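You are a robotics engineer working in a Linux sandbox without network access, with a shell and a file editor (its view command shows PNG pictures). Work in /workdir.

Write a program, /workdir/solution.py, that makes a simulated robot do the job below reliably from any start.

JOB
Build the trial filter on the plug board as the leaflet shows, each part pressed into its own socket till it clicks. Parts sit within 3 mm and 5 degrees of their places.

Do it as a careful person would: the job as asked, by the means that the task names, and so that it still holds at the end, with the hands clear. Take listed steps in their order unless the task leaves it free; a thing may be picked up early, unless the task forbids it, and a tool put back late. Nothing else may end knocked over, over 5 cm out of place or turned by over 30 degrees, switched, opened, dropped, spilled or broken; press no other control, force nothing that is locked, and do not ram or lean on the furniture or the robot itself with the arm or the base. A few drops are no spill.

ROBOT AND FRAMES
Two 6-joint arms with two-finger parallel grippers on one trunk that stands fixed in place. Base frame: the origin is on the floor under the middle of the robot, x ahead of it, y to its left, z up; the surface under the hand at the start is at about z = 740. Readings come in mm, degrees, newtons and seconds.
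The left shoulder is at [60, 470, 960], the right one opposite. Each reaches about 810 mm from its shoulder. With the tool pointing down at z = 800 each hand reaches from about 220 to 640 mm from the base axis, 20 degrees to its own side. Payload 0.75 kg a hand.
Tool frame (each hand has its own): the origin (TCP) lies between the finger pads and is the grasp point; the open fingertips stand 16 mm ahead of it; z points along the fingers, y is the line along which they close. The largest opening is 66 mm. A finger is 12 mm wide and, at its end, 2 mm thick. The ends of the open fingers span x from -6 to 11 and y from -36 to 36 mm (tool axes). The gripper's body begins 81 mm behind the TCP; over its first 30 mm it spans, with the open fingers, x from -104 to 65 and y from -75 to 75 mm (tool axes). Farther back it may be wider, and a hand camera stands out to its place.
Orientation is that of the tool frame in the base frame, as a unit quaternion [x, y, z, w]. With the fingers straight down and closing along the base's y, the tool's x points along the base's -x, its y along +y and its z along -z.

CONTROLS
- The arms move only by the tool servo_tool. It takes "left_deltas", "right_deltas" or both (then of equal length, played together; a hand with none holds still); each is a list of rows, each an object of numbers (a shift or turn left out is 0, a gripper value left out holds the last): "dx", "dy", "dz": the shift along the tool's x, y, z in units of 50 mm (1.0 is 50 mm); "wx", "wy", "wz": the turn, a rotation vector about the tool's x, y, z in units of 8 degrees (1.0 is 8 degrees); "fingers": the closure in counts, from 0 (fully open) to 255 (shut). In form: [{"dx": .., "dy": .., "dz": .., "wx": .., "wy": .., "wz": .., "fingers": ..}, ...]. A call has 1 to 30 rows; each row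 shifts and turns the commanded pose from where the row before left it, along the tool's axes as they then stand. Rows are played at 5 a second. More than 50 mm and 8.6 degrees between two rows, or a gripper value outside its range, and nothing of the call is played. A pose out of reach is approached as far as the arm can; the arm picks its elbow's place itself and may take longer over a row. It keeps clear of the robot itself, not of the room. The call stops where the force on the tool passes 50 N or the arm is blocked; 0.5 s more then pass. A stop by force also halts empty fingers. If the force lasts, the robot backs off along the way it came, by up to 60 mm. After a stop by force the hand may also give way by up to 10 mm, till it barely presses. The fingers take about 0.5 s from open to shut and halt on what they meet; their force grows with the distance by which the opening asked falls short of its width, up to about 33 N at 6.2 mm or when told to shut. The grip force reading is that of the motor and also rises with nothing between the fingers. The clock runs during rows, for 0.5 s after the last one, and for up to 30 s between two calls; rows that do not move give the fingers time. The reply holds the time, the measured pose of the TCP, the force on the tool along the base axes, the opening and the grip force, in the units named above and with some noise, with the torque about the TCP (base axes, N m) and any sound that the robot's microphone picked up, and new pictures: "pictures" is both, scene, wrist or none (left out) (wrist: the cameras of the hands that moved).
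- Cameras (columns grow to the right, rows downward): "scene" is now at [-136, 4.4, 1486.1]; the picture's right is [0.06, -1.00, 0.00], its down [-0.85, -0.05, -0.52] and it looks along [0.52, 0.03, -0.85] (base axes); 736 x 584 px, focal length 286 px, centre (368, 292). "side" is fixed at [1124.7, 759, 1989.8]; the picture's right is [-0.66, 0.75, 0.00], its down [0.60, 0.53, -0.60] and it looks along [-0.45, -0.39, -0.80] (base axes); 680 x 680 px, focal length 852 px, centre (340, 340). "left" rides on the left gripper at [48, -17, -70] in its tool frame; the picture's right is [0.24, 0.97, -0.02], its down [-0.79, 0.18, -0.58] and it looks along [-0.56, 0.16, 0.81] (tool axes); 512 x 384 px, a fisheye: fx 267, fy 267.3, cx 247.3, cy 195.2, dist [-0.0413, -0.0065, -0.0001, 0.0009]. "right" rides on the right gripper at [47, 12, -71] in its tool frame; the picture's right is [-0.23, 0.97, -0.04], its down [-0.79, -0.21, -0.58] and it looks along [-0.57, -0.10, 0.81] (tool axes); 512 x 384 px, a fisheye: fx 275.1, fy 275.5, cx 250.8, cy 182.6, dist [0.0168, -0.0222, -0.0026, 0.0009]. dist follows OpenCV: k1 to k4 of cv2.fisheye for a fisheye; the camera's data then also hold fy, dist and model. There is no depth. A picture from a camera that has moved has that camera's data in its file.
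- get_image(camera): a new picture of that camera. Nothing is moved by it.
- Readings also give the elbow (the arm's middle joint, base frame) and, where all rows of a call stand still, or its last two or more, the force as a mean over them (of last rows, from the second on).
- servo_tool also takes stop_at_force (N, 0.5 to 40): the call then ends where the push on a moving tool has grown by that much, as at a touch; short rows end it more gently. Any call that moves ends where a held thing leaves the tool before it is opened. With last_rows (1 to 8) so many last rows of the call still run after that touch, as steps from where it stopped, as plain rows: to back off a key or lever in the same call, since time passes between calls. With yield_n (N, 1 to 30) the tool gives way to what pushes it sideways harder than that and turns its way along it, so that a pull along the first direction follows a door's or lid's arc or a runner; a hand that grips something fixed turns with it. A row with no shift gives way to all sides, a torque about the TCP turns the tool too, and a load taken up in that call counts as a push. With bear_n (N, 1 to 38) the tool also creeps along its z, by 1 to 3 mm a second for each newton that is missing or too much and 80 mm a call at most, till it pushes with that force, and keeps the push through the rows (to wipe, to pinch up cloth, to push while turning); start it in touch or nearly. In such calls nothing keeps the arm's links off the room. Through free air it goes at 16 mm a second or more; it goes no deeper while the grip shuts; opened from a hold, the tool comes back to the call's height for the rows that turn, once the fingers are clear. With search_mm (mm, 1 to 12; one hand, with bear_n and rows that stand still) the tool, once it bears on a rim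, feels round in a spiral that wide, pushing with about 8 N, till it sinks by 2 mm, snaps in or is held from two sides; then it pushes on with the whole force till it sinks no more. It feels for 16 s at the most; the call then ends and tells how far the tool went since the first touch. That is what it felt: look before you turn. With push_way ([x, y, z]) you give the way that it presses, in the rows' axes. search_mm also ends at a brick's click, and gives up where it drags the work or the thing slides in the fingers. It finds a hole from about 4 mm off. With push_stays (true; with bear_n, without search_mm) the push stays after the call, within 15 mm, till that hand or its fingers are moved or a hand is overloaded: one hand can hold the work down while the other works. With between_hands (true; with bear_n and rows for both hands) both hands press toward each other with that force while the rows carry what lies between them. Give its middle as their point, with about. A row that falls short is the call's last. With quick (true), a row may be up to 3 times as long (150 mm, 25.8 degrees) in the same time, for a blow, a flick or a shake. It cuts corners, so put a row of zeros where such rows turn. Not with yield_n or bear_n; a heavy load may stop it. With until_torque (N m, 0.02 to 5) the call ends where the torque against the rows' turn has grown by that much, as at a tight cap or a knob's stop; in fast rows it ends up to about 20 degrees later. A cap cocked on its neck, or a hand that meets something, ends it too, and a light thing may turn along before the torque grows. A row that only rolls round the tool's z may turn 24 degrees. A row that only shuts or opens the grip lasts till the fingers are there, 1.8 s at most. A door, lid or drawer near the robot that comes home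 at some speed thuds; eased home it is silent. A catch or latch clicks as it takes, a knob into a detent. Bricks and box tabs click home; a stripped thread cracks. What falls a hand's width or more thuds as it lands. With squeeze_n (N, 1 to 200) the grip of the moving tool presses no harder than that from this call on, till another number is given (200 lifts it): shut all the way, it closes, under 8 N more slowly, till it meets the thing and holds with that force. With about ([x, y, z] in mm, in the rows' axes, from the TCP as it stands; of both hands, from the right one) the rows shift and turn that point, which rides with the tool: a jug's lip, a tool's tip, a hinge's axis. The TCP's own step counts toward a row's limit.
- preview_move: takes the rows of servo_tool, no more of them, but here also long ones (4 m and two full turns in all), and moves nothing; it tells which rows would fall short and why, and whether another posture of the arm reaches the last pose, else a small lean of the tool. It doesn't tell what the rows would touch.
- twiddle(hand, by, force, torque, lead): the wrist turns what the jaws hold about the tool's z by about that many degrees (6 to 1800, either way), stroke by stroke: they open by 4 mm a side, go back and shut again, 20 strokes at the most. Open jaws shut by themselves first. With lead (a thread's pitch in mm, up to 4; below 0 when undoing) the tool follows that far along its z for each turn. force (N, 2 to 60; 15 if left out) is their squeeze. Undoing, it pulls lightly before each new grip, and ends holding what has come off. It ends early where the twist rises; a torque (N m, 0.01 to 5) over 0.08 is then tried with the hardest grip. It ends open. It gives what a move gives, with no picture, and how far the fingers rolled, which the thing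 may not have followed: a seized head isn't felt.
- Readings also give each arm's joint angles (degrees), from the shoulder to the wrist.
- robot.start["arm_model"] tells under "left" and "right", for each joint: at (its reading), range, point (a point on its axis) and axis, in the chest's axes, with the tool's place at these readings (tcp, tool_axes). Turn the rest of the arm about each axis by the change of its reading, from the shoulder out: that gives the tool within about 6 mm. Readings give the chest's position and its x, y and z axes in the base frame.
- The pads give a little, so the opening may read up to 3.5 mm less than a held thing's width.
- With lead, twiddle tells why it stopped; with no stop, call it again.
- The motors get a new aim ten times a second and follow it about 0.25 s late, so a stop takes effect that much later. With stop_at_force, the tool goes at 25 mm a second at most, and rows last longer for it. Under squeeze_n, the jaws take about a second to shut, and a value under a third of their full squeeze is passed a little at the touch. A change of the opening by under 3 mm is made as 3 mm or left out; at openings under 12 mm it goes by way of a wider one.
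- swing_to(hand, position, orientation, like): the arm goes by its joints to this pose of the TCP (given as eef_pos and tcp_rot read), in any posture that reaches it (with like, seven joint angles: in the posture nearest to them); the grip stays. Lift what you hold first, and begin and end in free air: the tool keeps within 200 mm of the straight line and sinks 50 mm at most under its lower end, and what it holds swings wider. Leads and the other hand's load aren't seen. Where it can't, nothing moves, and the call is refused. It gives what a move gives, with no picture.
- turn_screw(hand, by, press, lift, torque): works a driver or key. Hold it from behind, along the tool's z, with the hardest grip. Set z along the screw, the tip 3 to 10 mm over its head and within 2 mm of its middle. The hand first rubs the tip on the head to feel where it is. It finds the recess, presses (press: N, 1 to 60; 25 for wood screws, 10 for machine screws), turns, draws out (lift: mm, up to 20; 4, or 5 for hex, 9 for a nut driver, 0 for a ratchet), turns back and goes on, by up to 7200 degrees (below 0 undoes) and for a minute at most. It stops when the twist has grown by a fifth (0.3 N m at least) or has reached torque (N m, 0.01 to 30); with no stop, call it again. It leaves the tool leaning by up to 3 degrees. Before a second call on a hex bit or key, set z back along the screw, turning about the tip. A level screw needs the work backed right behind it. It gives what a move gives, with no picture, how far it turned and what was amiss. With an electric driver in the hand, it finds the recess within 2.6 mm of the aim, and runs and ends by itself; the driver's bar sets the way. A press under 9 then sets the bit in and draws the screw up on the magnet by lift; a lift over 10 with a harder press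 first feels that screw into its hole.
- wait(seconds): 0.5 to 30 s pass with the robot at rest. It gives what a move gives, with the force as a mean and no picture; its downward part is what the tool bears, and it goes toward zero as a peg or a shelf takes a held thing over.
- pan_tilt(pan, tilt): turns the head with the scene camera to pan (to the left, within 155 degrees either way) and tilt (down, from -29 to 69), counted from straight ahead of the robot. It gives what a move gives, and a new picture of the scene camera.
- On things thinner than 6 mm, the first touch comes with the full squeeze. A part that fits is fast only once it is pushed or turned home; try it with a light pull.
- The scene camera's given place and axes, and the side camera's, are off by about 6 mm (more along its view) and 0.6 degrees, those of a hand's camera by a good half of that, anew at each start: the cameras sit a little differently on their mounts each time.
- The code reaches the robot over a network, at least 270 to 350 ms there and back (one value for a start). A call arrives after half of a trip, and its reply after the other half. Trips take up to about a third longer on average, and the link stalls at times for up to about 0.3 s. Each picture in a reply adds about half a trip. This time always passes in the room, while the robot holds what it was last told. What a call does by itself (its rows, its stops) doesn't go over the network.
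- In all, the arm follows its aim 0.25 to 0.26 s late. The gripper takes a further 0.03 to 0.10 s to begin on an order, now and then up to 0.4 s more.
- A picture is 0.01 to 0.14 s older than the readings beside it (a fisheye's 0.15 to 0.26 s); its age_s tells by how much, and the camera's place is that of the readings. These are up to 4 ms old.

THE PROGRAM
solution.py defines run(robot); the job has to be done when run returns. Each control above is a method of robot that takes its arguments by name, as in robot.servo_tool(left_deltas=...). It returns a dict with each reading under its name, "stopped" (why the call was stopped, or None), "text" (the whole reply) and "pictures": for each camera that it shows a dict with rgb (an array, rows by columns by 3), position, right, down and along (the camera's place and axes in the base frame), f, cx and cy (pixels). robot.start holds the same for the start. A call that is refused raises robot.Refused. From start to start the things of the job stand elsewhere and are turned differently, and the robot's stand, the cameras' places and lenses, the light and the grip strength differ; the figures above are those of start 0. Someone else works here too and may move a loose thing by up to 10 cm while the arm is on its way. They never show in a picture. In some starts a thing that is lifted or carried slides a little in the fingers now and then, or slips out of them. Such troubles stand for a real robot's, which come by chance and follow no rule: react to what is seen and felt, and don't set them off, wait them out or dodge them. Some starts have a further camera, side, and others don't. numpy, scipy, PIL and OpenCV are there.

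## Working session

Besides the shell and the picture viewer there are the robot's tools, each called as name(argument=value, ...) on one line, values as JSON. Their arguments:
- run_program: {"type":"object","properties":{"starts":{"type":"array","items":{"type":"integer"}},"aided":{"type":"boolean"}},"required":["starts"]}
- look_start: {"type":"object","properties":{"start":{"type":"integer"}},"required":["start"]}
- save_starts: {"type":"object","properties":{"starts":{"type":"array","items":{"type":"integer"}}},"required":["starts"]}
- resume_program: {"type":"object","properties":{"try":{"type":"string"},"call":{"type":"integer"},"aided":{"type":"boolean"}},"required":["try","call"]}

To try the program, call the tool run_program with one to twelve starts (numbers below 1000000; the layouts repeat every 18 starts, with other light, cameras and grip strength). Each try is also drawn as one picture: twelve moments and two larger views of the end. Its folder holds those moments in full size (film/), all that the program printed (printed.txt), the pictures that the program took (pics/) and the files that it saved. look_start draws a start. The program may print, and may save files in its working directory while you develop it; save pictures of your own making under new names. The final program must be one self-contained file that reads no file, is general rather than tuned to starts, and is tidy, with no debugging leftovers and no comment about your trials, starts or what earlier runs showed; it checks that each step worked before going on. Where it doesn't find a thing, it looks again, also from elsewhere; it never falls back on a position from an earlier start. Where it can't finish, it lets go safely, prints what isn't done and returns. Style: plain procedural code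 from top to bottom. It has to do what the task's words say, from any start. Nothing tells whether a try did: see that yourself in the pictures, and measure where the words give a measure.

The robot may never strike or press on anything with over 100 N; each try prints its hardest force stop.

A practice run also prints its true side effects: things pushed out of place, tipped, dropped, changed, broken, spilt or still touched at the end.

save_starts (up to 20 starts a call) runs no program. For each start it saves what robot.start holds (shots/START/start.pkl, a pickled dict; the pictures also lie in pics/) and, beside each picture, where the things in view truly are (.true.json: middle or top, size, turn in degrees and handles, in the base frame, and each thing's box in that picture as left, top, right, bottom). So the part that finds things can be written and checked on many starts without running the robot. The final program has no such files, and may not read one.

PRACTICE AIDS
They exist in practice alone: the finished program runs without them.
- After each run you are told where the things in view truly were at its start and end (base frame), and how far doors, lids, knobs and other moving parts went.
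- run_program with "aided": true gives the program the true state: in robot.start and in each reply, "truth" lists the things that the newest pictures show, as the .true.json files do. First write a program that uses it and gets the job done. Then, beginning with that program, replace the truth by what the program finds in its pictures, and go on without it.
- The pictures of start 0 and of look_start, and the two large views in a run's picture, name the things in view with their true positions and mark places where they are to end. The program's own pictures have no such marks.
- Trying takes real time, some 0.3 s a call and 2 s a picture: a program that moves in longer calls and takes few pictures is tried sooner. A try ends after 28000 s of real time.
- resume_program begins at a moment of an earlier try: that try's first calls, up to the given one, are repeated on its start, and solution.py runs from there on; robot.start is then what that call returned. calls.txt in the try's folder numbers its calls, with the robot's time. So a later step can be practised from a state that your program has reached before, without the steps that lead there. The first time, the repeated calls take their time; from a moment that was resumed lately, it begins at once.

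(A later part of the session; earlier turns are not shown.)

```bash
cd /workdir; cat src/d_parts.py src/e_see.py
```

```text
# ---------------------------------------------------------------- the shapes of parts and fingers

TABLE = -25.0
WIDE_OPEN = 66.0
# A finger's sections in the tool's frame: z, the span in x, and the thickness.
FINGER = np.array([(-75, -21, 23, 28), (-50, -21, 23, 28), (-5, -9, 12.5, 9.8), (16, -2.5, 8.5, 1.6)])
WIDTH, THICKNESS, PIN_LENGTH = 34.0, 17.0, 15.0


def block(x, y, z):
    """The corners of a box with these spans."""
    return np.array([(a, b, c) for a in x for b in y for c in z], float)


def disc(diameter, thickness, top, rounding=0.45):
    """A disc with a rounded rim that stands on edge, with its axis along y."""
    rim = min(rounding * thickness, diameter / 2)
    rings = [(diameter / 2 - rim * (1 - np.cos(a)), np.sign(a) * (thickness / 2 - rim) + rim * np.sin(a))
             for a in np.radians([-80, -25, 25, 80])]
    return np.array([(radius * np.sin(a), y, top - diameter / 2 + radius * np.cos(a))
                     for a in np.arange(16) * np.pi / 8 for radius, y in rings])


def rod(diameter, length, top):
    return disc(diameter, length, top, 0.04)[:, [1, 0, 2]]


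# Part frame: the origin between the pins on the plug's underside, x through the pins, z up.
# For each kind, the height of its plug and the component on top of it.
SHAPES = {
    "fuse": (18, rod(5.5, 20, 25)), "resistor": (18, rod(6, 18, 25)), "ferrite": (18, rod(10, 24.5, 30)),
    "large choke": (18, disc(30, 11, 48.5)), "small choke": (18, disc(21.5, 8, 40)),
    "varistor": (18, disc(20, 4, 40)), "film capacitor": (18, block((-13, 13), (-5, 5), (18, 37))),
    "4.7 nF capacitor": (18, disc(14, 4, 34)), "1 nF capacitor": (18, disc(10, 4, 30)),
    "line link": (28, None), "neutral link": (28, None), "earth link": (28, None),
}
PINS = [block((x - 1.7, x + 1.7), (-1.5, 1.5), (-PIN_LENGTH, 0)) for x in (-PIN_OFFSET, PIN_OFFSET)]


def plug(kind, grown=0.0):
    x, y = WIDTH / 2 + grown, THICKNESS / 2 + grown
    return block((-x, x), (-y, y), (-grown, SHAPES[kind][0] + grown))


def solids_of(kind):
    return [*PINS, plug(kind)] + ([] if SHAPES[kind][1] is None else [SHAPES[kind][1]])


def top_of(kind):
    return solids_of(kind)[-1][:, 2].max()


def fingers(gap, grown=0.0):
    """The two fingers as convex solids in the tool's frame."""
    one = np.concatenate([block((low - grown, high + grown), (gap / 2, gap / 2 + thick + grown), (z + grown,))
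                          for z, low, high, thick in FINGER])
    return [one, one * (1, -1, 1)]


def silhouette(picture, view, solid):
    """The pixels round a convex solid, in order."""
    points = apply(view, solid)
    ahead = unit(points.mean(0))
    across = unit(np.cross(ahead, X + 0.1 * Y))
    flat = points @ np.array([across, np.cross(ahead, across)]).T / np.maximum(points @ ahead, 0.1)[:, None]
    ring = points[cv2.convexHull(flat.astype(np.float32), returnPoints=False).ravel()]
    fine = np.linspace(ring, np.roll(ring, -1, 0), 8, endpoint=False, axis=1)
    return project(picture, fine.reshape(-1, 3))


def covered(picture, view, solids):
    """Which pixels show these convex solids."""
    mask = np.zeros(picture["rgb"].shape[:2], np.uint8)
    for solid in solids:
        if apply(view, solid)[:, 2].max() > 0:
            cv2.fillPoly(mask, [np.round(8 * silhouette(picture, view, solid)).astype(np.int32)], 1, shift=3)
    return mask > 0


def clear_view(picture):
    """Which pixels of a hand's picture show something other than its own fingers."""
    height, width = picture["rgb"].shape[:2]
    pixels = np.stack(np.meshgrid(np.arange(width), np.arange(height)), -1)
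    own = covered(picture, inverse(picture["pose"]) @ picture["tool"], fingers(max(picture["gap"], 42), 2))
    return (in_view(picture, pixels, 1) & ~own).astype(np.float32)


# ---------------------------------------------------------------- fitting a part's outline to pictures

ROUNDING = 1.8
RIM, CREASE, PIN, COMPONENT = range(4)
LYING = np.array([X, Z, -Y]).T
ON_END = np.array([Z, X, Y]).T
# The tones of each plug and its component, against the grey of the board's pads.
COLOURS = {
    "fuse": ((0, -0.04, 0.08), (0.05, -0.15, -0.15)),
    "resistor": ((0.28, 0.11, -0.03), (0.15, -0.28, -0.35)),
    "ferrite": ((-0.03, -0.01, -0.15), (-0.05, -0.03, -1.0)),
    "large choke": ((-0.03, -0.03, -1.18), (-0.2, -0.37, -0.83)),
    "small choke": ((0.29, 0.53, -0.45), (0.1, -0.75, -0.45)),
    "varistor": ((1.03, -0.13, -0.68), None),
    "film capacitor": ((0.07, -0.86, -0.21), None),
    "4.7 nF capacitor": ((-0.75, 0, -0.56), (-0.5, 0.25, -0.35)),
    "1 nF capacitor": ((0.47, -0.54, -0.34), None),
    "line link": ((0.3, -0.33, -0.7), None),
    "neutral link": ((-0.5, 0.48, -0.57), None),
    "earth link": ((-0.72, -0.51, -0.61), None),
}


def plug_edges(height):
    """Points along the axes of a plug's rounded edges, their ways, and the normals of the faces beside them."""
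    half = np.array([WIDTH, THICKNESS, height]) / 2 - ROUNDING
    rows = []
    for way, a, b in ((X, Y, Z), (Y, Z, X), (Z, X, Y)):
        length = half @ way - 1.2
        rows += [(half * (i * a + j * b) + along * way + height / 2 * Z, way, i * a, j * b)
                 for i in (-1, 1) for j in (-1, 1) for along in np.linspace(-length, length, int(length / 2.4) + 1)]
    return np.array(rows).transpose(1, 0, 2)


EDGES = {height: plug_edges(height) for height in (18, 28)}
PIN_POINTS = np.array([(x, 0, z) for x in (-PIN_OFFSET, PIN_OFFSET) for z in (-4, -8, -12)])
LABEL = block(np.arange(-10, 11, 2.5), (THICKNESS / 2,), (2.8, 7.5, 9, 10.5, 15.2)).reshape(-1, 5, 3)


def behind(eye, points, solid, margin=0.0):
    """Which points the box round a solid hides from the eye."""
    with np.errstate(divide="ignore", invalid="ignore"):
        low, high = ((corner - eye) / (points - eye) for corner in (solid.min(0) - margin, solid.max(0) + margin))
    return np.maximum(np.minimum(low, high).max(-1), 0) < np.minimum(np.maximum(low, high).min(-1), 1)


def rim_of(solid, eye, count):
    """Points spread round what an eye sees of a convex solid, and their outward ways."""
    ahead = unit(solid.mean(0) - eye)
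    side = unit(np.cross(ahead, X + 0.013 * Y))
    flat = (solid @ np.array([side, np.cross(ahead, side)]).T).astype(np.float32)
    ring = solid[cv2.convexHull(flat, returnPoints=False).ravel()]
    sides = np.roll(ring, -1, 0) - ring
    lengths = np.r_[0, np.cumsum(np.linalg.norm(np.cross(sides, ahead), axis=1))]
    marks = np.interp((np.arange(count) + 0.5) / count, lengths / lengths[-1], np.arange(len(lengths)))
    index = marks.astype(int)
    return ring[index] + (marks % 1)[:, None] * sides[index], unit(np.cross(sides[index], ahead))


def outline(kind, eye):
    """The edges of a part that an eye sees: points, outward ways and what they belong to."""
    height, component = SHAPES[kind]
    points, ways, first, second = EDGES[height]
    sight = unit(eye - points)
    facing = np.sort([np.sum(sight * first, 1), np.sum(sight * second, 1)], 0)
    normals = unit(np.cross(ways, sight))
    normals *= np.where(np.sum(normals * (first + second), 1) < 0, -1, 1)[:, None]
    groups = np.where(facing[0] > 0, CREASE, RIM)
    points = points + ROUNDING * np.where(groups[:, None] == RIM, normals, unit(first + second))
    keep = (facing[1] > 0) & ((facing[0] <= 0) | (facing[0] > 0.22))
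    if component is not None:
        keep &= ~behind(eye, points, component) & ~(behind(points - 60 * sight, points, component) & (groups == RIM))
    pieces = [(points[keep], normals[keep], groups[keep])]
    across = unit(np.cross(Z, eye - PIN_POINTS))
    extras = [(PIN_POINTS + 1.6 * way, way, PIN) for way in (across, -across)]
    if component is not None:
        extras.append((*rim_of(component, eye, 16), COMPONENT))
    for points, normals, group in extras:
        keep = ~behind(eye, points, plug(kind), 1.0)
        pieces.append((points[keep], normals[keep], np.full(keep.sum(), group)))
    return [np.concatenate(values) for values in zip(*pieces)]


def tones_of(rgb):
    """Colours as redness, blueness and brightness, in which a change of light is only a shift."""
    mix = np.array([[1, -1, 0], [0, -1, 1], [1 / 3, 1 / 3, 1 / 3]], np.float32)
    return np.log(cv2.GaussianBlur(rgb.astype(np.float32), (0, 0), 0.5) + 12) @ mix.T


def contrast(a, b):
    square = (a - b) ** 2 @ np.array([1, 1, 0.7], np.float32)
    return square / (square + 0.16 ** 2)


def likeness(tones, colour, leeway=1.0):
    """How well these tones can be lit or shaded faces of one colour."""
    slack = leeway * (0.1 + 0.2 * np.linalg.norm(colour[..., :2], axis=-1))
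    return np.exp(-0.5 * ((tones - colour) ** 2 @ np.array([1, 1, 0.05], np.float32)) / slack ** 2)


def colour_costs(tones, usual):
    """How unlike a usual colour these tones are; cameras differ most in how strong they show it."""
    def tamed(values):
        return values / (1 + np.linalg.norm(values[..., :2], axis=-1, keepdims=True) * (1, 1, 0))

    return np.sum(((tamed(tones) - tamed(np.array(usual))) / (0.065, 0.075, 0.19)) ** 2, -1)


def edge_scores(picture, kind, frame, shifts):
    """How well a part fits a picture, from 0 to 1, at this pose with each of these shifts."""
    view = inverse(picture["pose"]) @ frame
    eye = inverse(view)[:3, 3]
    points, normals, groups = outline(kind, eye)
    depth = max(1.5, np.linalg.norm(eye) / 160)
    places = project(picture, apply(inverse(picture["pose"]), frame[:3, 3] + np.r_[[np.zeros(3)], shifts]))
    moves = (places[1:] - places[0])[:, None]
    pixels = project(picture, apply(view, [points - depth * normals, points + depth * normals]))[:, None] + moves
    inside, outside = sample(picture["tones"], pixels) - picture["grey"]
    rim, pin, top = groups == RIM, groups == PIN, groups == COMPONENT
    colour = np.median(inside[:, rim], 1, keepdims=True)
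    plug_tone, top_tone = COLOURS[kind]
    fits = contrast(inside, outside)
    fits[:, groups <= CREASE] *= likeness(inside[:, groups <= CREASE], colour)
    fits[:, rim] *= 1 - 0.5 * likeness(outside[:, rim], colour)
    fits[:, top] *= 0.2 + 0.8 * likeness(inside[:, top], np.array(top_tone) if top_tone else colour, 1.4)
    beyond = sample(picture["tones"], project(picture, apply(view, points[pin] - (3.2 + depth) * normals[pin])) + moves)
    beyond = beyond - picture["grey"]
    fits[:, pin] = np.minimum(fits[:, pin], contrast(inside[:, pin], beyond))
    fits[:, pin] *= 1 - 0.7 * contrast(0.6 * beyond, 0.6 * outside[:, pin])
    seen = sample(picture["clear"], pixels[1]) * np.array([1, 0.3, 1, 1])[groups]
    scores = np.sum(fits * seen, 1) / np.maximum(seen.sum(1), 0.5 * len(points))
    if abs(unit(eye)[1]) > 0.4:
        label = sample(picture["tones"], project(picture, apply(view, LABEL * (1, np.sign(eye[1]), 1))) + moves[:, None])
        lettering = np.abs(label[:, :, 1:-1, 2] - label[:, :, (0, -1), 2].mean(2, keepdims=True)).mean(2)
        margins = np.abs(label[:, :, 0, 2] - label[:, :, -1, 2])
        scores *= 0.7 + 0.3 * np.clip((np.median(lettering, 1) - 0.5 * margins.mean(1)) / 0.05, 0, 1)
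    else:
        scores *= 0.9
    return scores - 0.08 * np.log1p(colour_costs(colour[:, 0] + 0.1 * Z, plug_tone) / 6)


def centred(kind, axes, place):
    """The pose of a part with the middle of its plug at this place."""
    return pose(axes, place) @ pose(place=-SHAPES[kind][0] / 2 * Z)


def middle_of(kind, frame):
    return apply(frame, SHAPES[kind][0] / 2 * Z)


def best_pose(pictures, kind, frames, shifts):
    """The best of these poses with any of these shifts, after its score."""
    scores = np.mean([[edge_scores(p, kind, frame, shifts) for frame in frames] for p in pictures], 0)
    i, j = np.unravel_index(scores.argmax(), scores.shape)
    return scores[i, j], shifted(frames[i], shifts[j])


def score_of(pictures, kind, frame):
    """How well a part fits the two pictures that it fits best; something may hide it in others."""
    return np.mean(sorted(edge_scores(picture, kind, frame, np.zeros((1, 3)))[0] for picture in pictures)[-2:])


def plug_colour(pictures, kind, frame):
    """The colour of the plug's face that is turned most to each camera, clear of its label."""
    half = np.array([WIDTH, THICKNESS, SHAPES[kind][0]]) / 2
    grid = block(*[(-1, -0.5, 0, 0.5, 1)] * 3)
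    colours = []
    for picture in pictures:
        view = inverse(picture["pose"]) @ frame
        sight = unit(inverse(view)[:3, 3] - half * Z) * (0.7, 1, 0.7)
        axis = np.abs(sight).argmax()
        rim = grid[(grid[:, axis] == np.sign(sight[axis])) & (np.sum(np.abs(grid) == 1, 1) > 1)]
        pixels = project(picture, apply(view, rim * (half - 2.6 * (np.arange(3) != axis)) + half * Z))
        colours.append(np.median(sample(picture["tones"], pixels), 0) - picture["grey"])
    return np.median(colours, 0)


def match_edges(picture, kind, frame, reach):
    """Finds the plug's edges within reach (mm) of where this pose has them."""
    view = inverse(picture["pose"]) @ frame
    points, normals, groups = outline(kind, inverse(view)[:3, 3])
    pixels = project(picture, apply(view, points))
    across = project(picture, apply(view, points + normals)) - pixels
    scale = np.linalg.norm(across, axis=1).mean()
    across = unit(across)
    steps = np.arange(-int(2 * reach * scale) - 5, int(2 * reach * scale) + 6) / 2
    lines = pixels[:, None] + steps[:, None] * across[:, None]
    sideways = (across[:, ::-1] * (1, -1))[:, None] * 0.8 * scale
    tones = sum(sample(picture["tones"], lines + k * sideways) for k in (-1, 0, 1)) / 3 - picture["grey"]
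    strength = np.sqrt((tones[:, 5:-1] - tones[:, 1:-5]) ** 2 @ (1, 1, 0.5))
    like = likeness(tones, plug_colour([picture], kind, frame))
    trust = np.where(groups[:, None] == RIM, like[:, :-6] * (1 - 0.6 * like[:, 6:]), 1)
    trust = trust * np.exp(-0.5 * (steps[3:-3] / steps[-4]) ** 2)
    ridge = strength >= ndimage.maximum_filter1d(strength, 3, axis=1)
    index = np.argmax(ridge * np.sqrt(strength) * trust, 1)
    shift, peak, _ = peaks(strength * (np.abs(np.arange(strength.shape[1]) - index[:, None]) < 2), steps[3:-3])
    found = pixels + shift[:, None] * across
    keep = (peak > 0.05) & (np.abs(shift) < steps[-4] - 0.3) & (sample(picture["clear"], found) > 0.9)
    return points[keep], found[keep], (across * np.array([1, 0.5, 0.4, 0.4])[groups, None])[keep]


def refine(pictures, kind, frame, weight, prior=None):
    """The pose near this one whose edges fit the pictures best; weight tells how firm the prior is."""
    prior = frame if prior is None else prior
    views = [inverse(picture["pose"]) for picture in pictures]
    for reach, spread in ((3, 1.5), (2, 0.9), (1.2, 0.7)):
        matches = [match_edges(picture, kind, frame, reach) for picture in pictures]

        def misses(trial):
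            return np.concatenate([np.sum((project(picture, apply(view @ trial, points)) - found) * across, 1)
                                   for picture, view, (points, found, across) in zip(pictures, views, matches)])

        frame, _ = fit_pose(misses, frame, prior, weight, spread, rounds=3)
    return frame


# ---------------------------------------------------------------- seeing a part between the fingers

PIN_SHAPE = np.array([(radius * np.cos(a), radius * np.sin(a), z) for a in np.arange(12) * np.pi / 6
                      for z, radius in ((0, 1.8), (-11.5, 1.85), (-14, 1.4), (-15.3, 0.8))])


def close_outline(kind, eye):
    """A part's edges as seen from near by, with the pins' tips: points, outward ways and weights."""
    points, normals, groups = outline(kind, eye)
    weights = np.array([3, 1.5, 0, 0.7])[groups] * np.where((groups <= CREASE) & (np.abs(normals[:, 0]) > 0.7), 0.4, 1)
    pieces = [(points, normals, weights)]
    for x in (-PIN_OFFSET, PIN_OFFSET):
        points, normals = rim_of(PIN_SHAPE + x * X, eye, 40)
        keep = ~behind(eye, points, plug(kind), 0.7)
        pieces.append((points[keep], normals[keep], np.where(points[keep, 2] < -13.5, 2.0, 1.0)))
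    return [np.concatenate(values) for values in zip(*pieces)]


def edge_ways(picture):
    """For each pixel, how clearly an edge runs through it, as a vector at twice the angle of its normal."""
    dx, dy = (cv2.Sobel(picture["tones"], cv2.CV_32F, *order) / 8 for order in ((1, 0), (0, 1)))
    xx, yy, xy = (np.sum(a * b, 2) for a, b in ((dx, dx), (dy, dy), (dx, dy)))
    usual = (xx + yy + 0.01 ** 2) * (cv2.GaussianBlur(xx + yy, (0, 0), 2.5) + 0.02 ** 2)
    return np.dstack([xx - yy, 2 * xy]) / np.sqrt(usual)[..., None]


def held_pose(picture, kind, expected):
    """The pose of a held part, which may have slid and swung between the pads, after its score."""
    edges, view, eye = edge_ways(picture), inverse(picture["pose"]), picture["pose"][:3, 3]
    pinch, across = apply(picture["tool"], PINCH), picture["tool"][:3, 1]
    ahead = unit(expected[:3, 3] - eye)
    axes = np.array([across, unit(np.cross(ahead, across)), ahead])

    def swung(angle):
        return pose(turn(across, angle), pinch) @ pose(place=-pinch) @ expected

    def scores(shape, angle, slides):
        points, normals, weights = shape
        local = apply(view @ swung(angle), [points, points + 0.3 * normals])
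        x, y = unit(project(picture, local[1]) - project(picture, local[0])).T
        wanted = np.c_[x * x - y * y, 2 * x * y] * weights[:, None] / weights.sum()
        fits = np.sum(sample(edges, project(picture, local[0] + (slides @ axes @ view[:3, :3].T)[:, None])) * wanted, (1, 2))
        return fits - 0.035 * np.log1p(slides ** 2 @ (2, 2, 8)) - 0.02 * np.log1p((angle / 2.5) ** 2)

    grid, trials = block((-1, -0.5, 0, 0.5, 1), np.arange(-10, 10.1, 0.5), (-9, -6, -3, 0, 3, 6, 9)), []
    for angle in range(-30, 31, 2):
        shape = close_outline(kind, apply(inverse(swung(angle)), eye))
        values = scores(shape, angle, grid)
        trials.append((values.max(), shape, np.r_[grid[values.argmax()], angle]))
    best = (-np.inf, None)
    for _, shape, start in sorted(trials, key=first_of)[-4:]:
        fit = minimize(lambda values: -scores(shape, values[3], values[None, :3])[0], start, method="Nelder-Mead",
                       options={"initial_simplex": start + np.eye(5, 4) * (0.3, 0.3, 1, 1), "xatol": 0.02})
        best = max(best, (-fit.fun, shifted(swung(fit.x[3]), fit.x[:3] @ axes)), key=first_of)
    return best


# ---------------------------------------------------------------- finding the things on the bench

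BENCH_BOX = (-580.0, 580.0, -216.0, 330.0)
RACK_SIZE = np.array([110.0, 280.0, 21.5])
LEAFLET_WIDTH = 420.0
FAINT, SURE = 0.25, 0.55
RESTING = doubt((4, 4, 0.15), (0.2, 0.2, 8))


def within(box, points, margin=0.0):
    x, y = points[..., 0], points[..., 1]
    return (x > box[0] - margin) & (x < box[1] + margin) & (y > box[2] - margin) & (y < box[3] + margin)


def tones_at(picture, points):
    pixels = project(picture, apply(inverse(picture["pose"]), points))
    return sample(picture["tones"], pixels[sample(picture["clear"], pixels) > 0.9])


def develop(job, picture):
    """Gives a picture its tones, its clear pixels and the tone that the board's grey has in its light."""
    picture["tones"], picture["clear"] = tones_of(picture["rgb"]), clear_view(picture)
    bench = level_grid(BENCH_BOX, 10, TABLE)
    mat = tones_at(picture, bench[~within((-240, 240, -150, 999), bench) & within(BENCH_BOX, bench, -12)])
    pads = tones_at(picture, np.concatenate([apply(seat, block((-8, 0, 8), (-11, 11), (0,))) for seat in SEATS]))
    picture["pads"] = np.median(pads, 0) if len(pads) > 30 else None
    picture["mat"] = np.median(mat[mat[:, 0] < np.percentile(mat[:, 0], 15) + 0.1], 0) if len(mat) > 30 else job.mat + 5.3 * Z
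    picture["grey"] = (picture["mat"] - job.mat).astype(np.float32)


def view_quality(picture, points):
    """How closely and how steeply a picture shows these points; 0 where it doesn't."""
    local = apply(inverse(picture["pose"]), points)
    rise = np.maximum(picture["pose"][2, 3] - points[..., 2], 0)
    return sample(picture["clear"], project(picture, local)) * 300 * rise / np.sum(local ** 2, -1)


def best_views(pictures, place, count):
    ring = place + block((-20, 0, 20), (-20, 0, 20), (0,))
    quality = np.array([np.mean(view_quality(picture, ring) ** 0.25) for picture in pictures])
    return [pictures[i] for i in np.argsort(-quality)[:count] if quality[i] > max(0.5, 0.8 * quality.max())]


def bench_map(pictures, grid):
    """The tones of a level grid, each point from the pictures that show it best; and where it is seen."""
    total, weights = np.zeros(grid.shape), np.full(grid.shape[:2] + (1,), 1e-12)
    for picture in pictures:
        weight = view_quality(picture, grid)[..., None] ** 5
        total += weight * (sample(picture["tones"], project(picture, apply(inverse(picture["pose"]), grid))) - picture["grey"])
        weights += weight
    return (total / weights).astype(np.float32), weights[..., 0] > 0.2 ** 5


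def find_oblong(pale, grid, half, allowed, angles, open_back=False):
    """The pose of the pale oblong of this size with mat round it."""
    step = grid[0, 1, 0] - grid[0, 0, 0]
    reach = step * int((np.hypot(*half) + 15) / step)
    patch = level_grid((-reach, reach + 1, -reach, reach + 1), step)
    best = (-np.inf, None)
    for angle in angles:
        local = (patch @ turn(Z, angle))[..., :2]
        out = np.max(np.abs(local) - half, -1)
        wanted = np.clip(-out / step, -1, 1) * np.where(out < -14, 0.2, out < 14) * (local[..., 1] < (16 - half[1] if open_back else np.inf))
        score = np.where(allowed, cv2.filter2D(pale - 0.5, -1, wanted.astype(np.float32)), -np.inf)
        if score.max() > best[0]:
            best = (score.max(), pose(turn(Z, angle), grid.reshape(-1, 3)[score.argmax()] * (1, 1, 0) + TABLE * Z))
    return best[1]


def find_furniture(job, pictures):
    """Finds the two racks and the foot of the leaflet."""
    def pale(grid):
        tones, seen = bench_map(pictures, grid)
        greyness = 1 - tones[..., :2] @ job.mat[:2] / (job.mat[:2] @ job.mat[:2])
        return (np.clip(2 * greyness - 0.5, 0, 1) * (tones[..., 2] > -0.6) * seen).astype(np.float32)

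    grid = level_grid(BENCH_BOX, 2.0, TABLE + RACK_SIZE[2])
    image = pale(grid) * ~within(BOARD_BOX, grid, 6)
    job.racks = [find_oblong(image, grid, RACK_SIZE[:2] / 2, (side * grid[..., 0] > 275) & (grid[..., 1] < 150),
                             np.arange(-40, 40.1, 1)) for side in (-1, 1)]
    grid = level_grid(BENCH_BOX, 3.0, TABLE)
    image = pale(grid) * ~within(BOARD_BOX, grid, 12)
    job.leaflet = find_oblong(image, grid, np.array([LEAFLET_WIDTH / 2, 25]), within((-150, 150, 125, 320), grid),
                              np.arange(-30, 30.1, 1), open_back=True) @ pose(place=-25 * Y)


def on_rack(job, points, margin=0.0):
    box = np.repeat(RACK_SIZE[:2] / 2, 2) * (-1, 1, -1, 1)
    return np.any([within(box, apply(inverse(rack), points), margin) for rack in job.racks], 0)


def ground(job, place, margin=0.0):
    """The height of what lies under a place."""
    if within(BOARD_BOX, place, margin):
        return 0.0
    return TABLE + RACK_SIZE[2] * on_rack(job, place, margin)


def blots(job, pictures, kinds):
    """For each kind, the places where its colour stands out from the mat, the racks or the board."""
    found = {kind: [] for kind in kinds}
    for height in (TABLE + 15, 14):
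        grid = level_grid(np.add(BENCH_BOX, (0, 0, -14, 0)), 2.0, height)
        tones, seen = bench_map(pictures, grid)
        if height < 0:
            oddness = (tones - job.mat) ** 2 @ (1, 1, 0.12)
            seen &= ~within(BOARD_BOX, grid, 4) & ~on_rack(job, grid, 4)
            seen &= ~within((-LEAFLET_WIDTH / 2, LEAFLET_WIDTH / 2, 6, 400), apply(inverse(job.leaflet), grid), 12)
        else:
            oddness = (tones + 0.05 * Z) ** 2 @ (1, 1, 0.3)
            seen &= within(BOARD_BOX, grid, 3) | on_rack(job, grid, 3)
        weight = seen * oddness / (oddness + 0.04) * np.where(within(BENCH_BOX, grid, -4), 1, 0.3)
        for kind in kinds:
            match = np.exp(-colour_costs(tones, COLOURS[kind][0]) / 14)
            image = cv2.GaussianBlur(weight * match, (0, 0), 3.5)
            image -= np.maximum(*(ndimage.grey_opening(image, size) for size in ((1, 45), (45, 1))))
            tops = (image == ndimage.maximum_filter(image, 15)) & (image > 0.08)
            found[kind] += zip(image[tops], grid[tops])
    return {kind: [place for _, place in sorted(items, key=lambda item: -item[0])] for kind, items in found.items()}


def stances(job, kind, place):
    """The ways in which a part can rest at a place: lists of poses, each after whether it is a rare way."""
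    def spun(axes, height, sweep=360):
        return [centred(kind, turn(Z, angle) @ axes, (*place[:2], height)) @ pose(place=-extra * (1 - axes[2, 2] ** 2) * Z)
                for angle in range(0, sweep, 10)]

    floor, half = ground(job, place), SHAPES[kind][0] / 2
    extra = 0 if COLOURS[kind][1] else 0.3 * (top_of(kind) - 2 * half)
    ways = [(False, spun(LYING, floor + THICKNESS / 2)), (True, spun(ON_END, floor + WIDTH / 2))]
    if floor > TABLE:
        ways.append((False, spun(np.eye(3), floor + half, 180)))
    if SHAPES[kind][1] is None:
        ways.append((True, spun(turn(X, 180), floor + half, 180)))
    return ways


def sighting(job, pictures, kind, place, up=None, enough=SURE):
    """The pose near a place in which a part fits the pictures best, after its score; up may name its upright axis."""
    views = best_views(pictures, place, 3)
    shifts = level_grid((-15.75, 16, -15.75, 16), 2.25).reshape(-1, 3)
    best = (0, None)
    for rare, frames in stances(job, kind, place):
        if not views or (rare and best[0] > enough) or (up is not None and abs(frames[0][2, :3] @ up) < 0.6):
            continue
        frame = refine(views, kind, best_pose(views[:2], kind, frames, shifts)[1], RESTING)
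        if frame[2, 2] > 0.9 and within(BOARD_BOX, place) and not in_holes(frame):
            continue
        rivals = [frame]
        if SHAPES[kind][1] is None:
            rivals += [refine(views, kind, centred(kind, turn(Z, angle) @ frame[:3, :3], middle_of(kind, frame)), RESTING)
                       for angle in (90, 180, 270)]
        best = max(best, *[(score_of(views, kind, frame), frame) for frame in rivals], key=first_of)
    return best


def leaning(job, pictures, kind, place):
    """The pose near a place that fits pictures from several sides best, where a part may lean on something."""
    best = sighting(job, pictures, kind, place, enough=1)
    best = (best[0] + 0.06, best[1])
    for picture in pictures:
        seed = sighting(job, [picture], kind, place)[1] if best[0] < 0.75 else None
        if seed is None:
            continue
        middle = middle_of(kind, seed)
        sight = (picture["pose"][:3, 3] - middle) / (picture["pose"][2, 3] - middle[2])
        rises = np.arange(ground(job, middle, -25) + 8, ground(job, middle, 25) + 40, 3) - middle[2]
        shifts = (level_grid((-5, 6, -5, 6), 2.5)[..., None, :] + rises[:, None] * sight).reshape(-1, 3)
        frames = [centred(kind, rotation(np.radians(lean)) @ seed[:3, :3], middle)
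                  for lean in block(np.arange(-48, 49, 16), np.arange(-48, 49, 16), (-12, 0, 12)) if np.hypot(*lean[:2]) < 52]
        frame = best_pose(pictures, kind, frames, shifts)[1]
        for _ in range(2):
            frame = refine(pictures, kind, frame, doubt(3, 8))
        best = max(best, (score_of(pictures, kind, frame), frame), key=first_of)
    return best


def sightings(job, pictures, kinds, taken=()):
    """Finds a part for each of these kinds, away from places that are taken: (score, pose) or (0, None)."""
    def near(place, others):
        return [i for i, other in enumerate(others) if np.linalg.norm((place - other)[:2]) < 19]

    def owner(spot):
        return max((score, kind) for (kind, other), (score, _) in found.items() if other == spot)

    spots, found = [], {}
    queues = {kind: [place for place in places if not near(place, taken)]
              for kind, places in blots(job, pictures, sorted(set(kinds))).items()}
    for rank in range(14):
        for kind, places in queues.items():
            owners = [owner(spot) for spot in range(len(spots))]
            own = [place for place, (score, other) in zip(spots, owners) if other == kind and score > SURE + 0.05]
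            known = [place for place, (score, _) in zip(spots, owners) if score > SURE + 0.15]
            if not places or (len(own) >= kinds.count(kind) and rank > kinds.count(kind)):
                continue
            place = places.pop(0)
            if near(place, own + known * (rank >= kinds.count(kind))):
                continue
            score, frame = sighting(job, pictures, kind, place)
            if score > FAINT and not near(middle_of(kind, frame), taken):
                place = middle_of(kind, frame)
                spots += [] if near(place, spots) else [place]
                key = kind, near(place, spots)[0]
                found[key] = max(found.get(key, (0, None)), (score, frame), key=first_of)
    table = [[found.get((kind, spot), (0, None)) for spot in range(len(spots) + len(kinds))] for kind in kinds]
    rows, columns = linear_sum_assignment([[-score ** 2 for score, _ in row] for row in table])
    return [table[row][column] for row, column in zip(rows, columns)]
```

```bash
cd /workdir; cat src/f_move.py src/g_plan.py
```

```text
# ---------------------------------------------------------------- moving soft joints exactly

def weight_torques(arm, joints):
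    """The torques (N m) that the arm's own weight puts on its joints."""
    tool, points, axes = chain(arm, joints)
    torques = np.zeros(6)
    for newtons, middle, count in ((7.7, 0.32 * points[1] + 0.68 * points[2], 2),
                                   (7.2, 0.38 * points[2] + 0.62 * points[3], 3),
                                   (6.9, apply(tool, (-20, 0, -100)), 6)):
        lever = middle - points[:count]
        torques[:count] += newtons / 1000 * (axes[:count, 1] * lever[:, 0] - axes[:count, 0] * lever[:, 1])
    return torques


def drag_terms(arm, joints, ways):
    torques = weight_torques(arm, joints)
    return np.stack([-torques, ways, ways * np.abs(torques)], 1)


def lead(arm, joints, ways):
    """How far the aim must lie ahead of joints that turn these ways (0: at rest, with no pull)."""
    return np.radians(np.sum(drag_terms(arm, joints, ways) * arm.drag, 1))


def learn_drag(arm, which):
    terms = drag_terms(arm, arm.joints, arm.ways)
    surprise = np.degrees(arm.aim - arm.joints - lead(arm, arm.joints, arm.ways))
    for joint in np.flatnonzero(which):
        spread = arm.drag_scatter[joint] @ terms[joint]
        variance = terms[joint] @ spread + 0.2 ** 2
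        if surprise[joint] ** 2 < 16 * variance:
            arm.drag[joint] += spread * surprise[joint] / variance
            arm.drag_scatter[joint] -= 0.7 * np.outer(spread, spread) / variance


def take_readings(job, reply):
    job.clicked |= any(sound in str(reply.get("heard")) for sound in ("snap", "click"))
    for arm in job.arms:
        angles = np.radians(np.delete(reply[arm.name + "_joint angles"], 2))
        arm.joints = angles
        for _ in range(2):
            tool, points, axes = chain(arm, arm.joints)
            scale = np.array([8, 8, 8, 900, 900, 900])
            slope = np.vstack([scale[:, None] * levers(points, axes, tool[:3, 3]), 1200 * np.eye(6)])
            miss = np.r_[scale * offset(read_tool(reply, arm.name), tool), 1200 * (angles - arm.joints)]
            arm.joints = arm.joints + np.linalg.lstsq(slope, miss, rcond=None)[0]
        arm.gap = reply[arm.name + "_finger_gap"]
        arm.force = arm.base[:3, :3] @ reply[arm.name + "_ft_force"]
        arm.moment = arm.base[:3, :3] @ reply[arm.name + "_moment"] * 1000
    return reply


def servo_row(before, after):
    step = inverse(before) @ after
    values = np.r_[step[:3, 3] / 50, np.degrees(rotation_vector(step)) / 8]
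    return dict(zip(("dx", "dy", "dz", "wx", "wy", "wz"), np.where(np.abs(values) > 1e-9, values, 0).tolist()))


def play(job, arm, aims, gap=None, **options):
    """Gives the joints one aim after another, five a second, and the fingers an opening."""
    aims = [*np.linspace(arm.aim, aims[0], int(np.abs(aims[0] - arm.aim).sum() / 0.2) + 2)[1:-1], *aims]
    for first in range(0, len(aims), 30):
        batch = aims[first:first + 30]
        tools = [forward(arm, joints) for joints in [arm.aim, *batch]]
        rows = [servo_row(a, b) for a, b in zip(tools, tools[1:])]
        if gap is not None:
            rows[0]["fingers"] = int(np.clip(round(255 * (1 - gap / WIDE_OPEN)), 0, 255))
        if np.any(np.array([apart(a, b) for a, b in zip(tools, tools[1:])]) > (48, 8.2)):
            options = dict(options, quick=True)
        reply = take_readings(job, job.robot.servo_tool(**{arm.name + "_deltas": rows}, **options))
        arm.aim = batch[-1]
        if reply["stopped"] or "out of reach" in reply["text"]:
            arm.dropped |= "left the tool" in reply["text"]
            for either in job.arms:
                either.aim, either.adrift = either.joints, True
            break
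    return reply


def pin_aim(job, arm):
    """Gives the arm an aim that is known exactly, which it isn't at the start or after a stop."""
    aim = arm.joints + lead(arm, arm.joints, np.zeros(6))
    tool = forward(arm, aim)
    try:
        reply = job.robot.swing_to(hand=arm.name, position=tool[:3, 3].tolist(),
                                   orientation=Rotation.from_matrix(tool[:3, :3]).as_quat().tolist(),
                                   like=np.insert(np.degrees(aim), 2, 0).tolist())
    except job.robot.Refused:
        say("pin refused")
        return
    take_readings(job, reply)
    arm.aim, arm.adrift = aim, False


def subdivided(path, step):
    return np.concatenate([path[:1]] + [np.linspace(a, b, int(np.abs((b - a) * (1, 1, 1, 0.5, 0.5, 0.3)).max() / step) + 2)[1:]
                                        for a, b in zip(path, path[1:])])


def pace(arm, path, stride):
    """Spreads rows along a path of joint angles, at most a stride (mm) apart, gently at both ends."""
    fine = subdivided(path, 0.06)
    tools = [forward(arm, joints) for joints in fine]
    lengths = np.array([apart(a, b) for a, b in zip(tools, tools[1:])]) * (1, 4.2)
    lengths = np.maximum(lengths.max(1), 3 * np.degrees(np.abs(np.diff(fine, axis=0)).max(1)))
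    marks = np.r_[0, np.cumsum(lengths + 1e-9)]
    count = 0
    while True:
        count += 1
        index = np.arange(count)
        steps = np.minimum(stride, np.minimum(15 + 25 * index, 2 + 7 * (count - 1 - index) ** 1.6))
        if steps.sum() >= marks[-1]:
            break
    wanted = np.cumsum(steps) * marks[-1] / steps.sum()
    return list(np.stack([np.interp(wanted, marks, column) for column in fine.T], 1))


def follow(job, arm, path, stride=70, rest=1, free=True, **options):
    """Takes the joints through these angles, aiming ahead of them by their sag and friction."""
    if arm.adrift:
        pin_aim(job, arm)
    aims, turned, anchor = [], np.zeros(6), arm.joints
    for joints in pace(arm, [arm.joints, *path], stride):
        moves = np.abs(joints - anchor) > np.radians(0.07)
        ways = np.where(moves, np.sign(joints - anchor), arm.ways)
        turned = np.where(ways == arm.ways, turned, 0) + moves * np.abs(joints - anchor)
        anchor, arm.ways = np.where(moves, joints, anchor), ways
        aims.append(joints + lead(arm, joints, ways))
    reply = play(job, arm, aims + aims[-1:] * rest, **options)
    if free and rest and not arm.adrift:
        learn_drag(arm, turned > np.radians(0.8))
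    return reply


def line_to(arm, tool, start=None):
    """Joint angles along the straight line to a pose of the tool."""
    start = tool_at(arm) if start is None else start
    distance, angle = apart(start, tool)
    count = int(max(distance / 12, angle / 5)) + 1
    return [joints_for(arm, between(start, tool, (k + 1) / count)) for k in range(count)]


def miss_of(arm, tool, point):
    """How far a point that rides with the tool is from where this pose would put it."""
    return apply(tool_at(arm), point) - apply(tool, point)


def settle(job, arm, tool, limits, axes=np.eye(3), point=(0, 0, 12), tries=7):
    """Corrects the aim till a point of the tool is within limits (mm, along these axes) of its place."""
    goal = joints_for(arm, tool)
    for _ in range(tries):
        miss = miss_of(arm, tool, point) @ axes
        say("   settle", miss, np.degrees(arm.joints - goal) * 10)
        if np.linalg.norm(miss / limits) < 1 and apart(tool_at(arm), tool)[1] < 1.5:
            return True
        short = goal - arm.joints
        short *= np.abs(short) > np.radians([0.05, 0.1, 0.1, 0.15, 0.12, 0.4])
        ways = np.where(short != 0, np.sign(short), arm.ways)
        aim = np.where(ways == arm.ways, arm.aim + 0.8 * short, goal + lead(arm, goal, 0.85 * ways))
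        arm.ways = ways
        if play(job, arm, [0.15 * arm.aim + 0.85 * aim, aim])["stopped"]:
            return False
    return np.linalg.norm(miss_of(arm, tool, point) @ axes / limits) < 1.6


def snap(job, arm, reply=None):
    """A picture of the hand's camera with its true pose; the board in it improves the arm's model."""
    picture = (reply or job.robot.get_image(camera=arm.name))["pictures"][arm.name]
    camera, known, count = camera_over_board(picture, tool_at(arm) @ arm.mount, rough=len(arm.views) < 5)
    say("   snap", arm.name, picture["call"], count, offset(camera, tool_at(arm) @ arm.mount) * [1, 1, 1, 57, 57, 57])
    if count:
        scatter = np.linalg.inv(known + doubt(30, 10)) + np.linalg.inv(doubt(0.1, 0.03))
        arm.views.append((arm.joints, camera, scatter))
        calibrate(arm, 3 if len(arm.views) < 12 else 1)
    reckoned = tool_at(arm) @ arm.mount
    picture["pose"] = nudged(reckoned, np.linalg.solve(known + doubt(0.5, 0.12), known @ offset(camera, reckoned)))
    picture["tool"] = picture["pose"] @ inverse(arm.mount)
    picture["gap"], picture["matches"] = arm.gap, count
    develop(job, picture)
    note("snap", hand=arm.name, pose=picture["pose"], tool=picture["tool"], gap=arm.gap, matches=count, tools=[tool_at(a) for a in job.arms], gaps=[a.gap for a in job.arms], jobmat=job.mat)
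    return picture


# ---------------------------------------------------------------- where a hand can safely be

JOINT_ROOM = np.radians([(-120, -50, 20, -170, 8, -173), (130, 69.6, 160, 170, 114, 173)])
JOINT_EASE = np.radians([2, 0.8, 4, 4, 4, 3])
PARKED = np.radians([-10, -10, 100, 0, 90, 0])
# Costs grow steeply near limits and obstacles; a touch counts as 1. Nothing costlier than this is tried.
TOO_COSTLY = 12.0


def box_round(frame, solid, margin=0.0):
    low, high = solid.min(0), solid.max(0)
    return frame @ pose(place=(low + high) / 2), (high - low) / 2 + margin


def part_boxes(kind, frame):
    return [box_round(frame, solid) for solid in [np.concatenate(PINS), *solids_of(kind)[2:]]]


def obstacles(job, but=None):
    """Boxes round the bench, the robot's stand and the parts that no hand holds, but one."""
    here, stand = np.eye(4), job.arms[0].base
    boxes = [box_round(here, block((-1500, 1500), (-900, 900), (-400, TABLE - 2))),
             box_round(here, block((-1500, 1500), (350, 900), (-400, 900))),
             box_round(here, block(BOARD_BOX[:2], BOARD_BOX[2:], (-400, -2))),
             box_round(stand, block((-400, 188), (-900, 900), (0, 854))),
             box_round(job.leaflet @ pose(turn(X, -26)), block((-210, 210), (0, 200), (-50, 310)), 8)]
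    boxes += [box_round(here, block((side * 620, side * 1500), (-900, 900), (-400, 60))) for side in (-1, 1)]
    boxes += [box_round(stand, arm.shoulder + block((-100, 100), (-100, 100), (-400, 60))) for arm in job.arms]
    boxes += [box_round(rack, block((-0.5, 0.5), (-0.5, 0.5), (-9, 1)) * RACK_SIZE, 1) for rack in job.racks]
    for part in job.parts:
        if part is not but and part.frame is not None and all(arm.part is not part for arm in job.arms):
            boxes += part_boxes(part.kind, part.frame)
    return boxes


def hand_balls(arm, gap):
    """Balls (x, y, z, radius) that fill the fingers, their rail, the cameras and the wrist, in the tool's frame."""
    balls = []
    for z in (14.7, 12, 8.5, 4, -2, -9, -18, -28, -39, -50, -62):
        low, high, thick = (np.interp(z, FINGER[:, 0], column) for column in FINGER.T[1:])
        balls += [(x, side * (gap + thick) / 2, z, thick / 2) for x in (low + thick / 2, high - thick / 2) for side in (-1, 1)]
    balls += [(x, y, -86, 17) for x in (-10, 10) for y in range(-63, 64, 21)]
    balls += [(x, y, z, 14) for x, z in ((-55, -120), (-73, -113), (-90, -106), (-95, -118), (-85, -128))
              for y in (-13, 13)]
    balls += [(54, arm.stated_mount[1, 3], -79, 19), (40, 0, -105, 22), (0, 0, -125, 38), (0, 0, -165, 42), (0, 0, -205, 48)]
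    return np.array(balls, np.float32)


def part_balls(kind):
    return np.array([(x, 0, z, 8.5) for x in (-9.5, 9.5) for z in np.linspace(-7, top_of(kind) - 8, 5)], np.float32)


def risk(boxes, frames, balls):
    """How near these balls come to the boxes, for each of these poses."""
    points = (balls[:, :3] @ frames[:, :3, :3].transpose(0, 2, 1) + frames[:, None, :3, 3]).astype(np.float32)
    low, high = (points - balls[:, 3:]).min(1) - 8, (points + balls[:, 3:]).max(1) + 8
    costs = np.zeros(len(frames))
    for frame, half in boxes:
        middle, extent = frame[:3, 3], np.abs(frame[:3, :3]) @ half
        near = np.all((low < middle + extent) & (high > middle - extent), 1)
        local = np.abs(frame[:3, :3].T.astype(np.float32) @ (points[near] - middle.astype(np.float32)).reshape(-1, 3).T)
        local -= half[:, None]
        distance = np.sqrt(np.sum(np.maximum(local, 0) ** 2, 0)) + np.minimum(local.max(0), 0)
        clearance = (distance.reshape(-1, len(balls)) - balls[:, 3]).min(1)
        costs[near] += np.exp(-np.maximum(clearance, -15) / 1.6) * (1 + np.maximum(-15 - clearance, 0))
    return costs


def strain(joints):
    room = np.minimum(joints - JOINT_ROOM[0], JOINT_ROOM[1] - joints)
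    return np.exp(np.minimum(-room / JOINT_EASE, 20)).sum(-1) + TOO_COSTLY * np.any(room < 0, -1)


def hand_costs(arm, boxes, tools, gap, rise=50.0):
    """What speaks against bringing the hand straight down to each of these poses."""
    costs = np.full(len(tools), np.inf)
    able = np.flatnonzero(tools[:, 2, 2] < -0.3)
    if len(able):
        low, high = joints_for(arm, tools[able]), joints_for(arm, shifted(tools[able], rise * Z))
        costs[able] = np.maximum(strain(low), strain(high)) + (np.abs(high - low).max(1) / 0.9) ** 4
        able = costs < TOO_COSTLY
        costs[able] += risk(boxes, tools[able], hand_balls(arm, gap))
    return costs


def viewpoints(job, arm, place, distance):
    """Joint angles at which the hand's camera looks down at a place, the camera's places, and what speaks against each."""
    slants = [(0, 0)] + [(slant, angle) for slant in (12, 24, 36, 48) for angle in range(0, 360, 30)]
    hold = pose(turn(X, 8)) @ inverse(arm.mount)
    tools = np.array([pose(turn(turn(Z, angle) @ X, slant) @ turn(Z, spin) @ turn(X, 180), place)
                      for slant, angle in slants for spin in range(0, 360, 20)]) @ pose(place=-distance * Z) @ hold
    boxes = [(frame, half + 12) for frame, half in obstacles(job)]
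    costs = hand_costs(arm, boxes, tools, WIDE_OPEN, rise=0) + (np.repeat(slants, 18, 0)[:, 0] / 45) ** 2
    return joints_for(arm, tools), (tools @ arm.mount)[:, :3, 3], costs


def route(job, arm, start, goal, gap):
    """Joint angles that lead from start to goal, with the arm raised as far as the things on the way need."""
    balls = hand_balls(arm, gap)
    if arm.part:
        load = part_balls(arm.part.kind)
        balls = np.r_[balls, np.c_[apply(arm.hold, load[:, :3]), load[:, 3]]]
    balls[:, 3] += min(16, 60 * np.abs(goal - start).max())
    boxes, lift = obstacles(job), np.radians([0, -1, 0, 0, 0, 0])
    best = (np.inf, None)
    for first in (0, 4, 10, 22):
        for last in (0, 4, 10, 22):
            path = [start, start + first * lift, goal + last * lift, goal]
            tools = np.array([tool_at(arm, joints) for joints in subdivided(path, 0.04)])
            costs = risk(boxes, tools, balls)
            excess = np.log1p(costs.max()) - np.log1p(max(costs[0], costs[-1]))
            best = min(best, (10 * excess + np.log1p(costs).sum() / 50 + (first + last) / 100, path[1:]), key=first_of)
            if best[0] < 0.03:
                return best[1]
    return best[1]


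# ---------------------------------------------------------------- choosing grips

FLIPS = np.array([np.eye(4), pose(turn(Z, 180))])
# The point between the pads that holds a part, in the tool's frame.
PINCH = np.array([2.5, 0, 10])


def grips(kind):
    """Ways to hold a part: the tool's poses in the part's frame, the widths held, and what speaks against each."""
    middle, top, component = min(SHAPES[kind][0] - 7, 14), top_of(kind), SHAPES[kind][1]
    holds = [(X, Z, WIDTH, middle, 0), (Y, Z, THICKNESS, middle, 0.2), (Z, Y, top, top / 2, 0.5 if component is None else 1.3),
             (X, Z, np.ptp(np.array(PINS)[..., 0]), -9, 2.5)]
    if component is not None:
        holds.append((X, Z, np.ptp(component[:, 0]), component[:, 2].mean(), 2.5))
    found = []
    for across, start, width, height, cost in holds:
        for angle in range(0, 360, 4):
            ahead = turn(across, angle) @ start
            found += [(pose(np.array([np.cross(way, ahead), way, ahead]).T, height * Z) @ pose(place=-PINCH), width, cost)
                      for way in (across, -across)]
    return [np.array(values) for values in zip(*found)]


GRIPS = {kind: grips(kind) for kind in SHAPES}


def grip_costs(arm, boxes, tools, widths, play):
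    """What speaks against these poses of the hand, each open by some play more than a width."""
    costs = np.zeros(len(tools))
    for width in set(widths):
        costs[widths == width] = hand_costs(arm, boxes, tools[widths == width], min(width + play, WIDE_OPEN))
    return costs


def plugging_costs(arm, boxes, kind, seat):
    """For each grip, what speaks against plugging the part in with it; the camera should see both pins."""
    frames, widths, own = GRIPS[kind]
    costs = np.min([grip_costs(arm, boxes, seat @ flip @ frames, widths, 3) for flip in FLIPS], 0)
    eyes = (frames @ arm.stated_mount)[:, :3, 3]
    costs += np.where(np.abs(eyes[:, 1]) > 60, ((eyes[:, 2] - 52) / 40) ** 4, 1.5)
    return costs + 0.3 * (1 + frames[:, 2, 2]) + TOO_COSTLY * ((frames[:, 2, 2] > -0.5) | (own > 0.2))


def picks(arm, boxes, part):
    """The ways to pick a part up, best first: (cost, grip's number, tool's pose, opening, whether it is square)."""
    frames, widths, own = GRIPS[part.kind]
    boxes = boxes + [box_round(part.frame, solid, -1) for solid in (*PINS, plug(part.kind, -1.5))]
    found = []
    for lean in (0, -8, 8, -16, 16):
        askew = part.frame @ frames @ pose(turn(X, lean), PINCH) @ pose(place=-PINCH)
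        for play, rise, back, extra in ((12, 0, 0, 0), (6, 0, 0, 0.3), (8, 4, 0, 0.6), (4, 5, 0, 1.5), (10, 3, 8, 2.5)):
            tools = shifted(askew, rise * Z - back * askew[:, :3, 2] * (1, 1, 0))
            costs = grip_costs(arm, boxes, tools, widths, play) + own + extra + (lean / 14) ** 2
            found += [(costs[k] + 0.2 * (1 + tools[k, 2, 2]), k, tools[k], widths[k] + play, not lean and not rise)
                      for k in np.flatnonzero(costs < TOO_COSTLY)]
    return sorted(found, key=first_of)


def resting_places(job, boxes, kind):
    """Free poses to lay a part down in, and what speaks against each."""
    mat = level_grid((-520, 521, -160, 160), 52, TABLE).reshape(-1, 3)
    mat = mat[~within(BOARD_BOX, mat, 45) & ~on_rack(job, mat, 35)]
    places = np.r_[block(np.arange(-180, 181, 20), (-108, -90, -60, -30, 0), (0,)), mat]
    rests = np.repeat([[centred(kind, turn(Z, angle) @ LYING, THICKNESS / 2 * Z) for angle in range(0, 360, 15)]],
                      len(places), 0)
    rests[..., :3, 3] += places[:, None]
    rests = rests.reshape(-1, 4, 4)
    costs = risk(boxes, shifted(rests, 12 * Z), part_balls(kind) + (0, 0, 0, 6)) + 0.2 * (rests[:, 2, 3] < 0)
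    return rests[costs < 1], costs[costs < 1]


def onward_costs(job, boxes, kind, rests, seat):
    """What speaks against going on from each resting place to the socket."""
    frames, widths, _ = GRIPS[kind]
    plugging = [plugging_costs(arm, boxes, kind, seat) + TOO_COSTLY * ((frames[:, 1, 2] > -0.5) | (widths != WIDTH))
                for arm in job.arms]
    costs = 3 + np.min(plugging) + np.linalg.norm(rests[:, :2, 3] - (0, -110), axis=1) / 300
    for arm, values in zip(job.arms, plugging):
        for k in [k for k in np.argsort(values)[:8] if values[k] < TOO_COSTLY]:
            costs = np.minimum(costs, values[k] + hand_costs(arm, boxes, rests @ frames[k], WIDTH + 16))
    return costs


def best_rest(arm, boxes, rests, values, grip, width, limit=TOO_COSTLY):
    """The cost and the pose of the best resting place that this grip reaches, if it is below a limit."""
    best, order = (limit, None), np.argsort(values)
    for first in range(0, len(rests), 300):
        batch = order[first:first + 300]
        if values[batch[0]] > best[0] - 0.05:
            break
        ends = (rests[batch, None] @ FLIPS).reshape(-1, 4, 4)
        costs = hand_costs(arm, boxes, ends @ grip, width + 12) + np.repeat(values[batch], 2)
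        best = min(best, (costs.min(), ends[costs.argmin()]), key=first_of)
    return best


def first_moves(job, boxes, part):
    """All ways to pick a part up, as moves that lead nowhere yet."""
    moves = []
    for arm in job.arms:
        for cost, k, tool, opening, square in picks(arm, boxes, part):
            cost += sum(1.0 for failed in part.failures if np.all(np.array(apart(failed, tool)) < (12, 20)))
            moves.append(SimpleNamespace(part=part, arm=arm, grip=k, tool=tool, width=GRIPS[part.kind][1][k],
                                         opening=opening, square=square, picking=cost, cost=np.inf, rest=None))
    return moves


def cheapest(moves):
    return min((move for move in moves if move and move.cost < TOO_COSTLY), key=lambda move: move.cost, default=None)


def move_to_rest(boxes, moves, rests, values, best=None):
    """The best of these moves that ends at a resting place, unless another best one is cheaper."""
    tried = set()
    for move in sorted(moves, key=lambda move: move.picking):
        sort = (move.arm.name, move.grip // 8, move.grip % 2)
        if sort not in tried:
            tried.add(sort)
            cost, rest = best_rest(move.arm, boxes, rests, values + move.picking + 0.5, GRIPS[move.part.kind][0][move.grip],
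                                   move.width, best.cost if best else TOO_COSTLY)
            if rest is not None:
                best = SimpleNamespace(**dict(vars(move), cost=cost, rest=rest))
    return best


def plan_move(job, part, seat):
    """The best next move with a part: into its socket, or to a rest where it can be gripped for that."""
    boxes = obstacles(job, but=part)
    moves = first_moves(job, boxes, part)
    plugging = {arm.name: plugging_costs(arm, boxes, part.kind, seat) for arm in job.arms}
    for move in moves:
        move.cost = move.picking + plugging[move.arm.name][move.grip] + (0 if move.square else 3)
    best = cheapest(moves)
    if best and best.cost < 0.7:
        return best
    rests, values = resting_places(job, boxes, part.kind)
    return move_to_rest(boxes, moves, rests, values + onward_costs(job, boxes, part.kind, rests, seat), best)


def plan_aside(job, part, seat):
    """The best move that takes a part out of the way, off the board and far from where it is."""
    boxes = obstacles(job, but=part)
    rests, values = resting_places(job, [(frame, half + (15, 15, 0)) for frame, half in boxes], part.kind)
    far = np.all([np.linalg.norm(rests[:, :2, 3] - frame[:2, 3], axis=1) > 130 for frame in (part.frame, seat)], 0)
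    far &= rests[:, 2, 3] < 0
    return move_to_rest(boxes, first_moves(job, boxes, part), rests[far], values[far] + (rests[far, 1, 3] + 160) / 600)


def socket_order(job):
    """The leaflet's steps in turn, from the back row forward, so that no part is in the way of a later one."""
    def rank(index):
        step, _, _, y, angle = SOCKETS[index]
        return step, 0 if angle else -y

    def cost(index):
        boxes = fixed + [box for other in left if other != index for box in part_boxes(SOCKETS[other][1], SEATS[other])]
        slanted = GRIPS[SOCKETS[index][1]][0][:, 1, 2] < -0.6
        return min(plugging_costs(arm, boxes, SOCKETS[index][1], SEATS[index])[slanted].min() for arm in job.arms)

    fixed = obstacles(SimpleNamespace(**dict(vars(job), parts=[])))
    left, order = list(range(len(SOCKETS))), []
    while left:
        last = min((index for index in left if rank(index) == max(map(rank, left))), key=cost)
        say("order", last, SOCKETS[last], cost(last))
        left.remove(last)
        order.insert(0, last)
    return order
```

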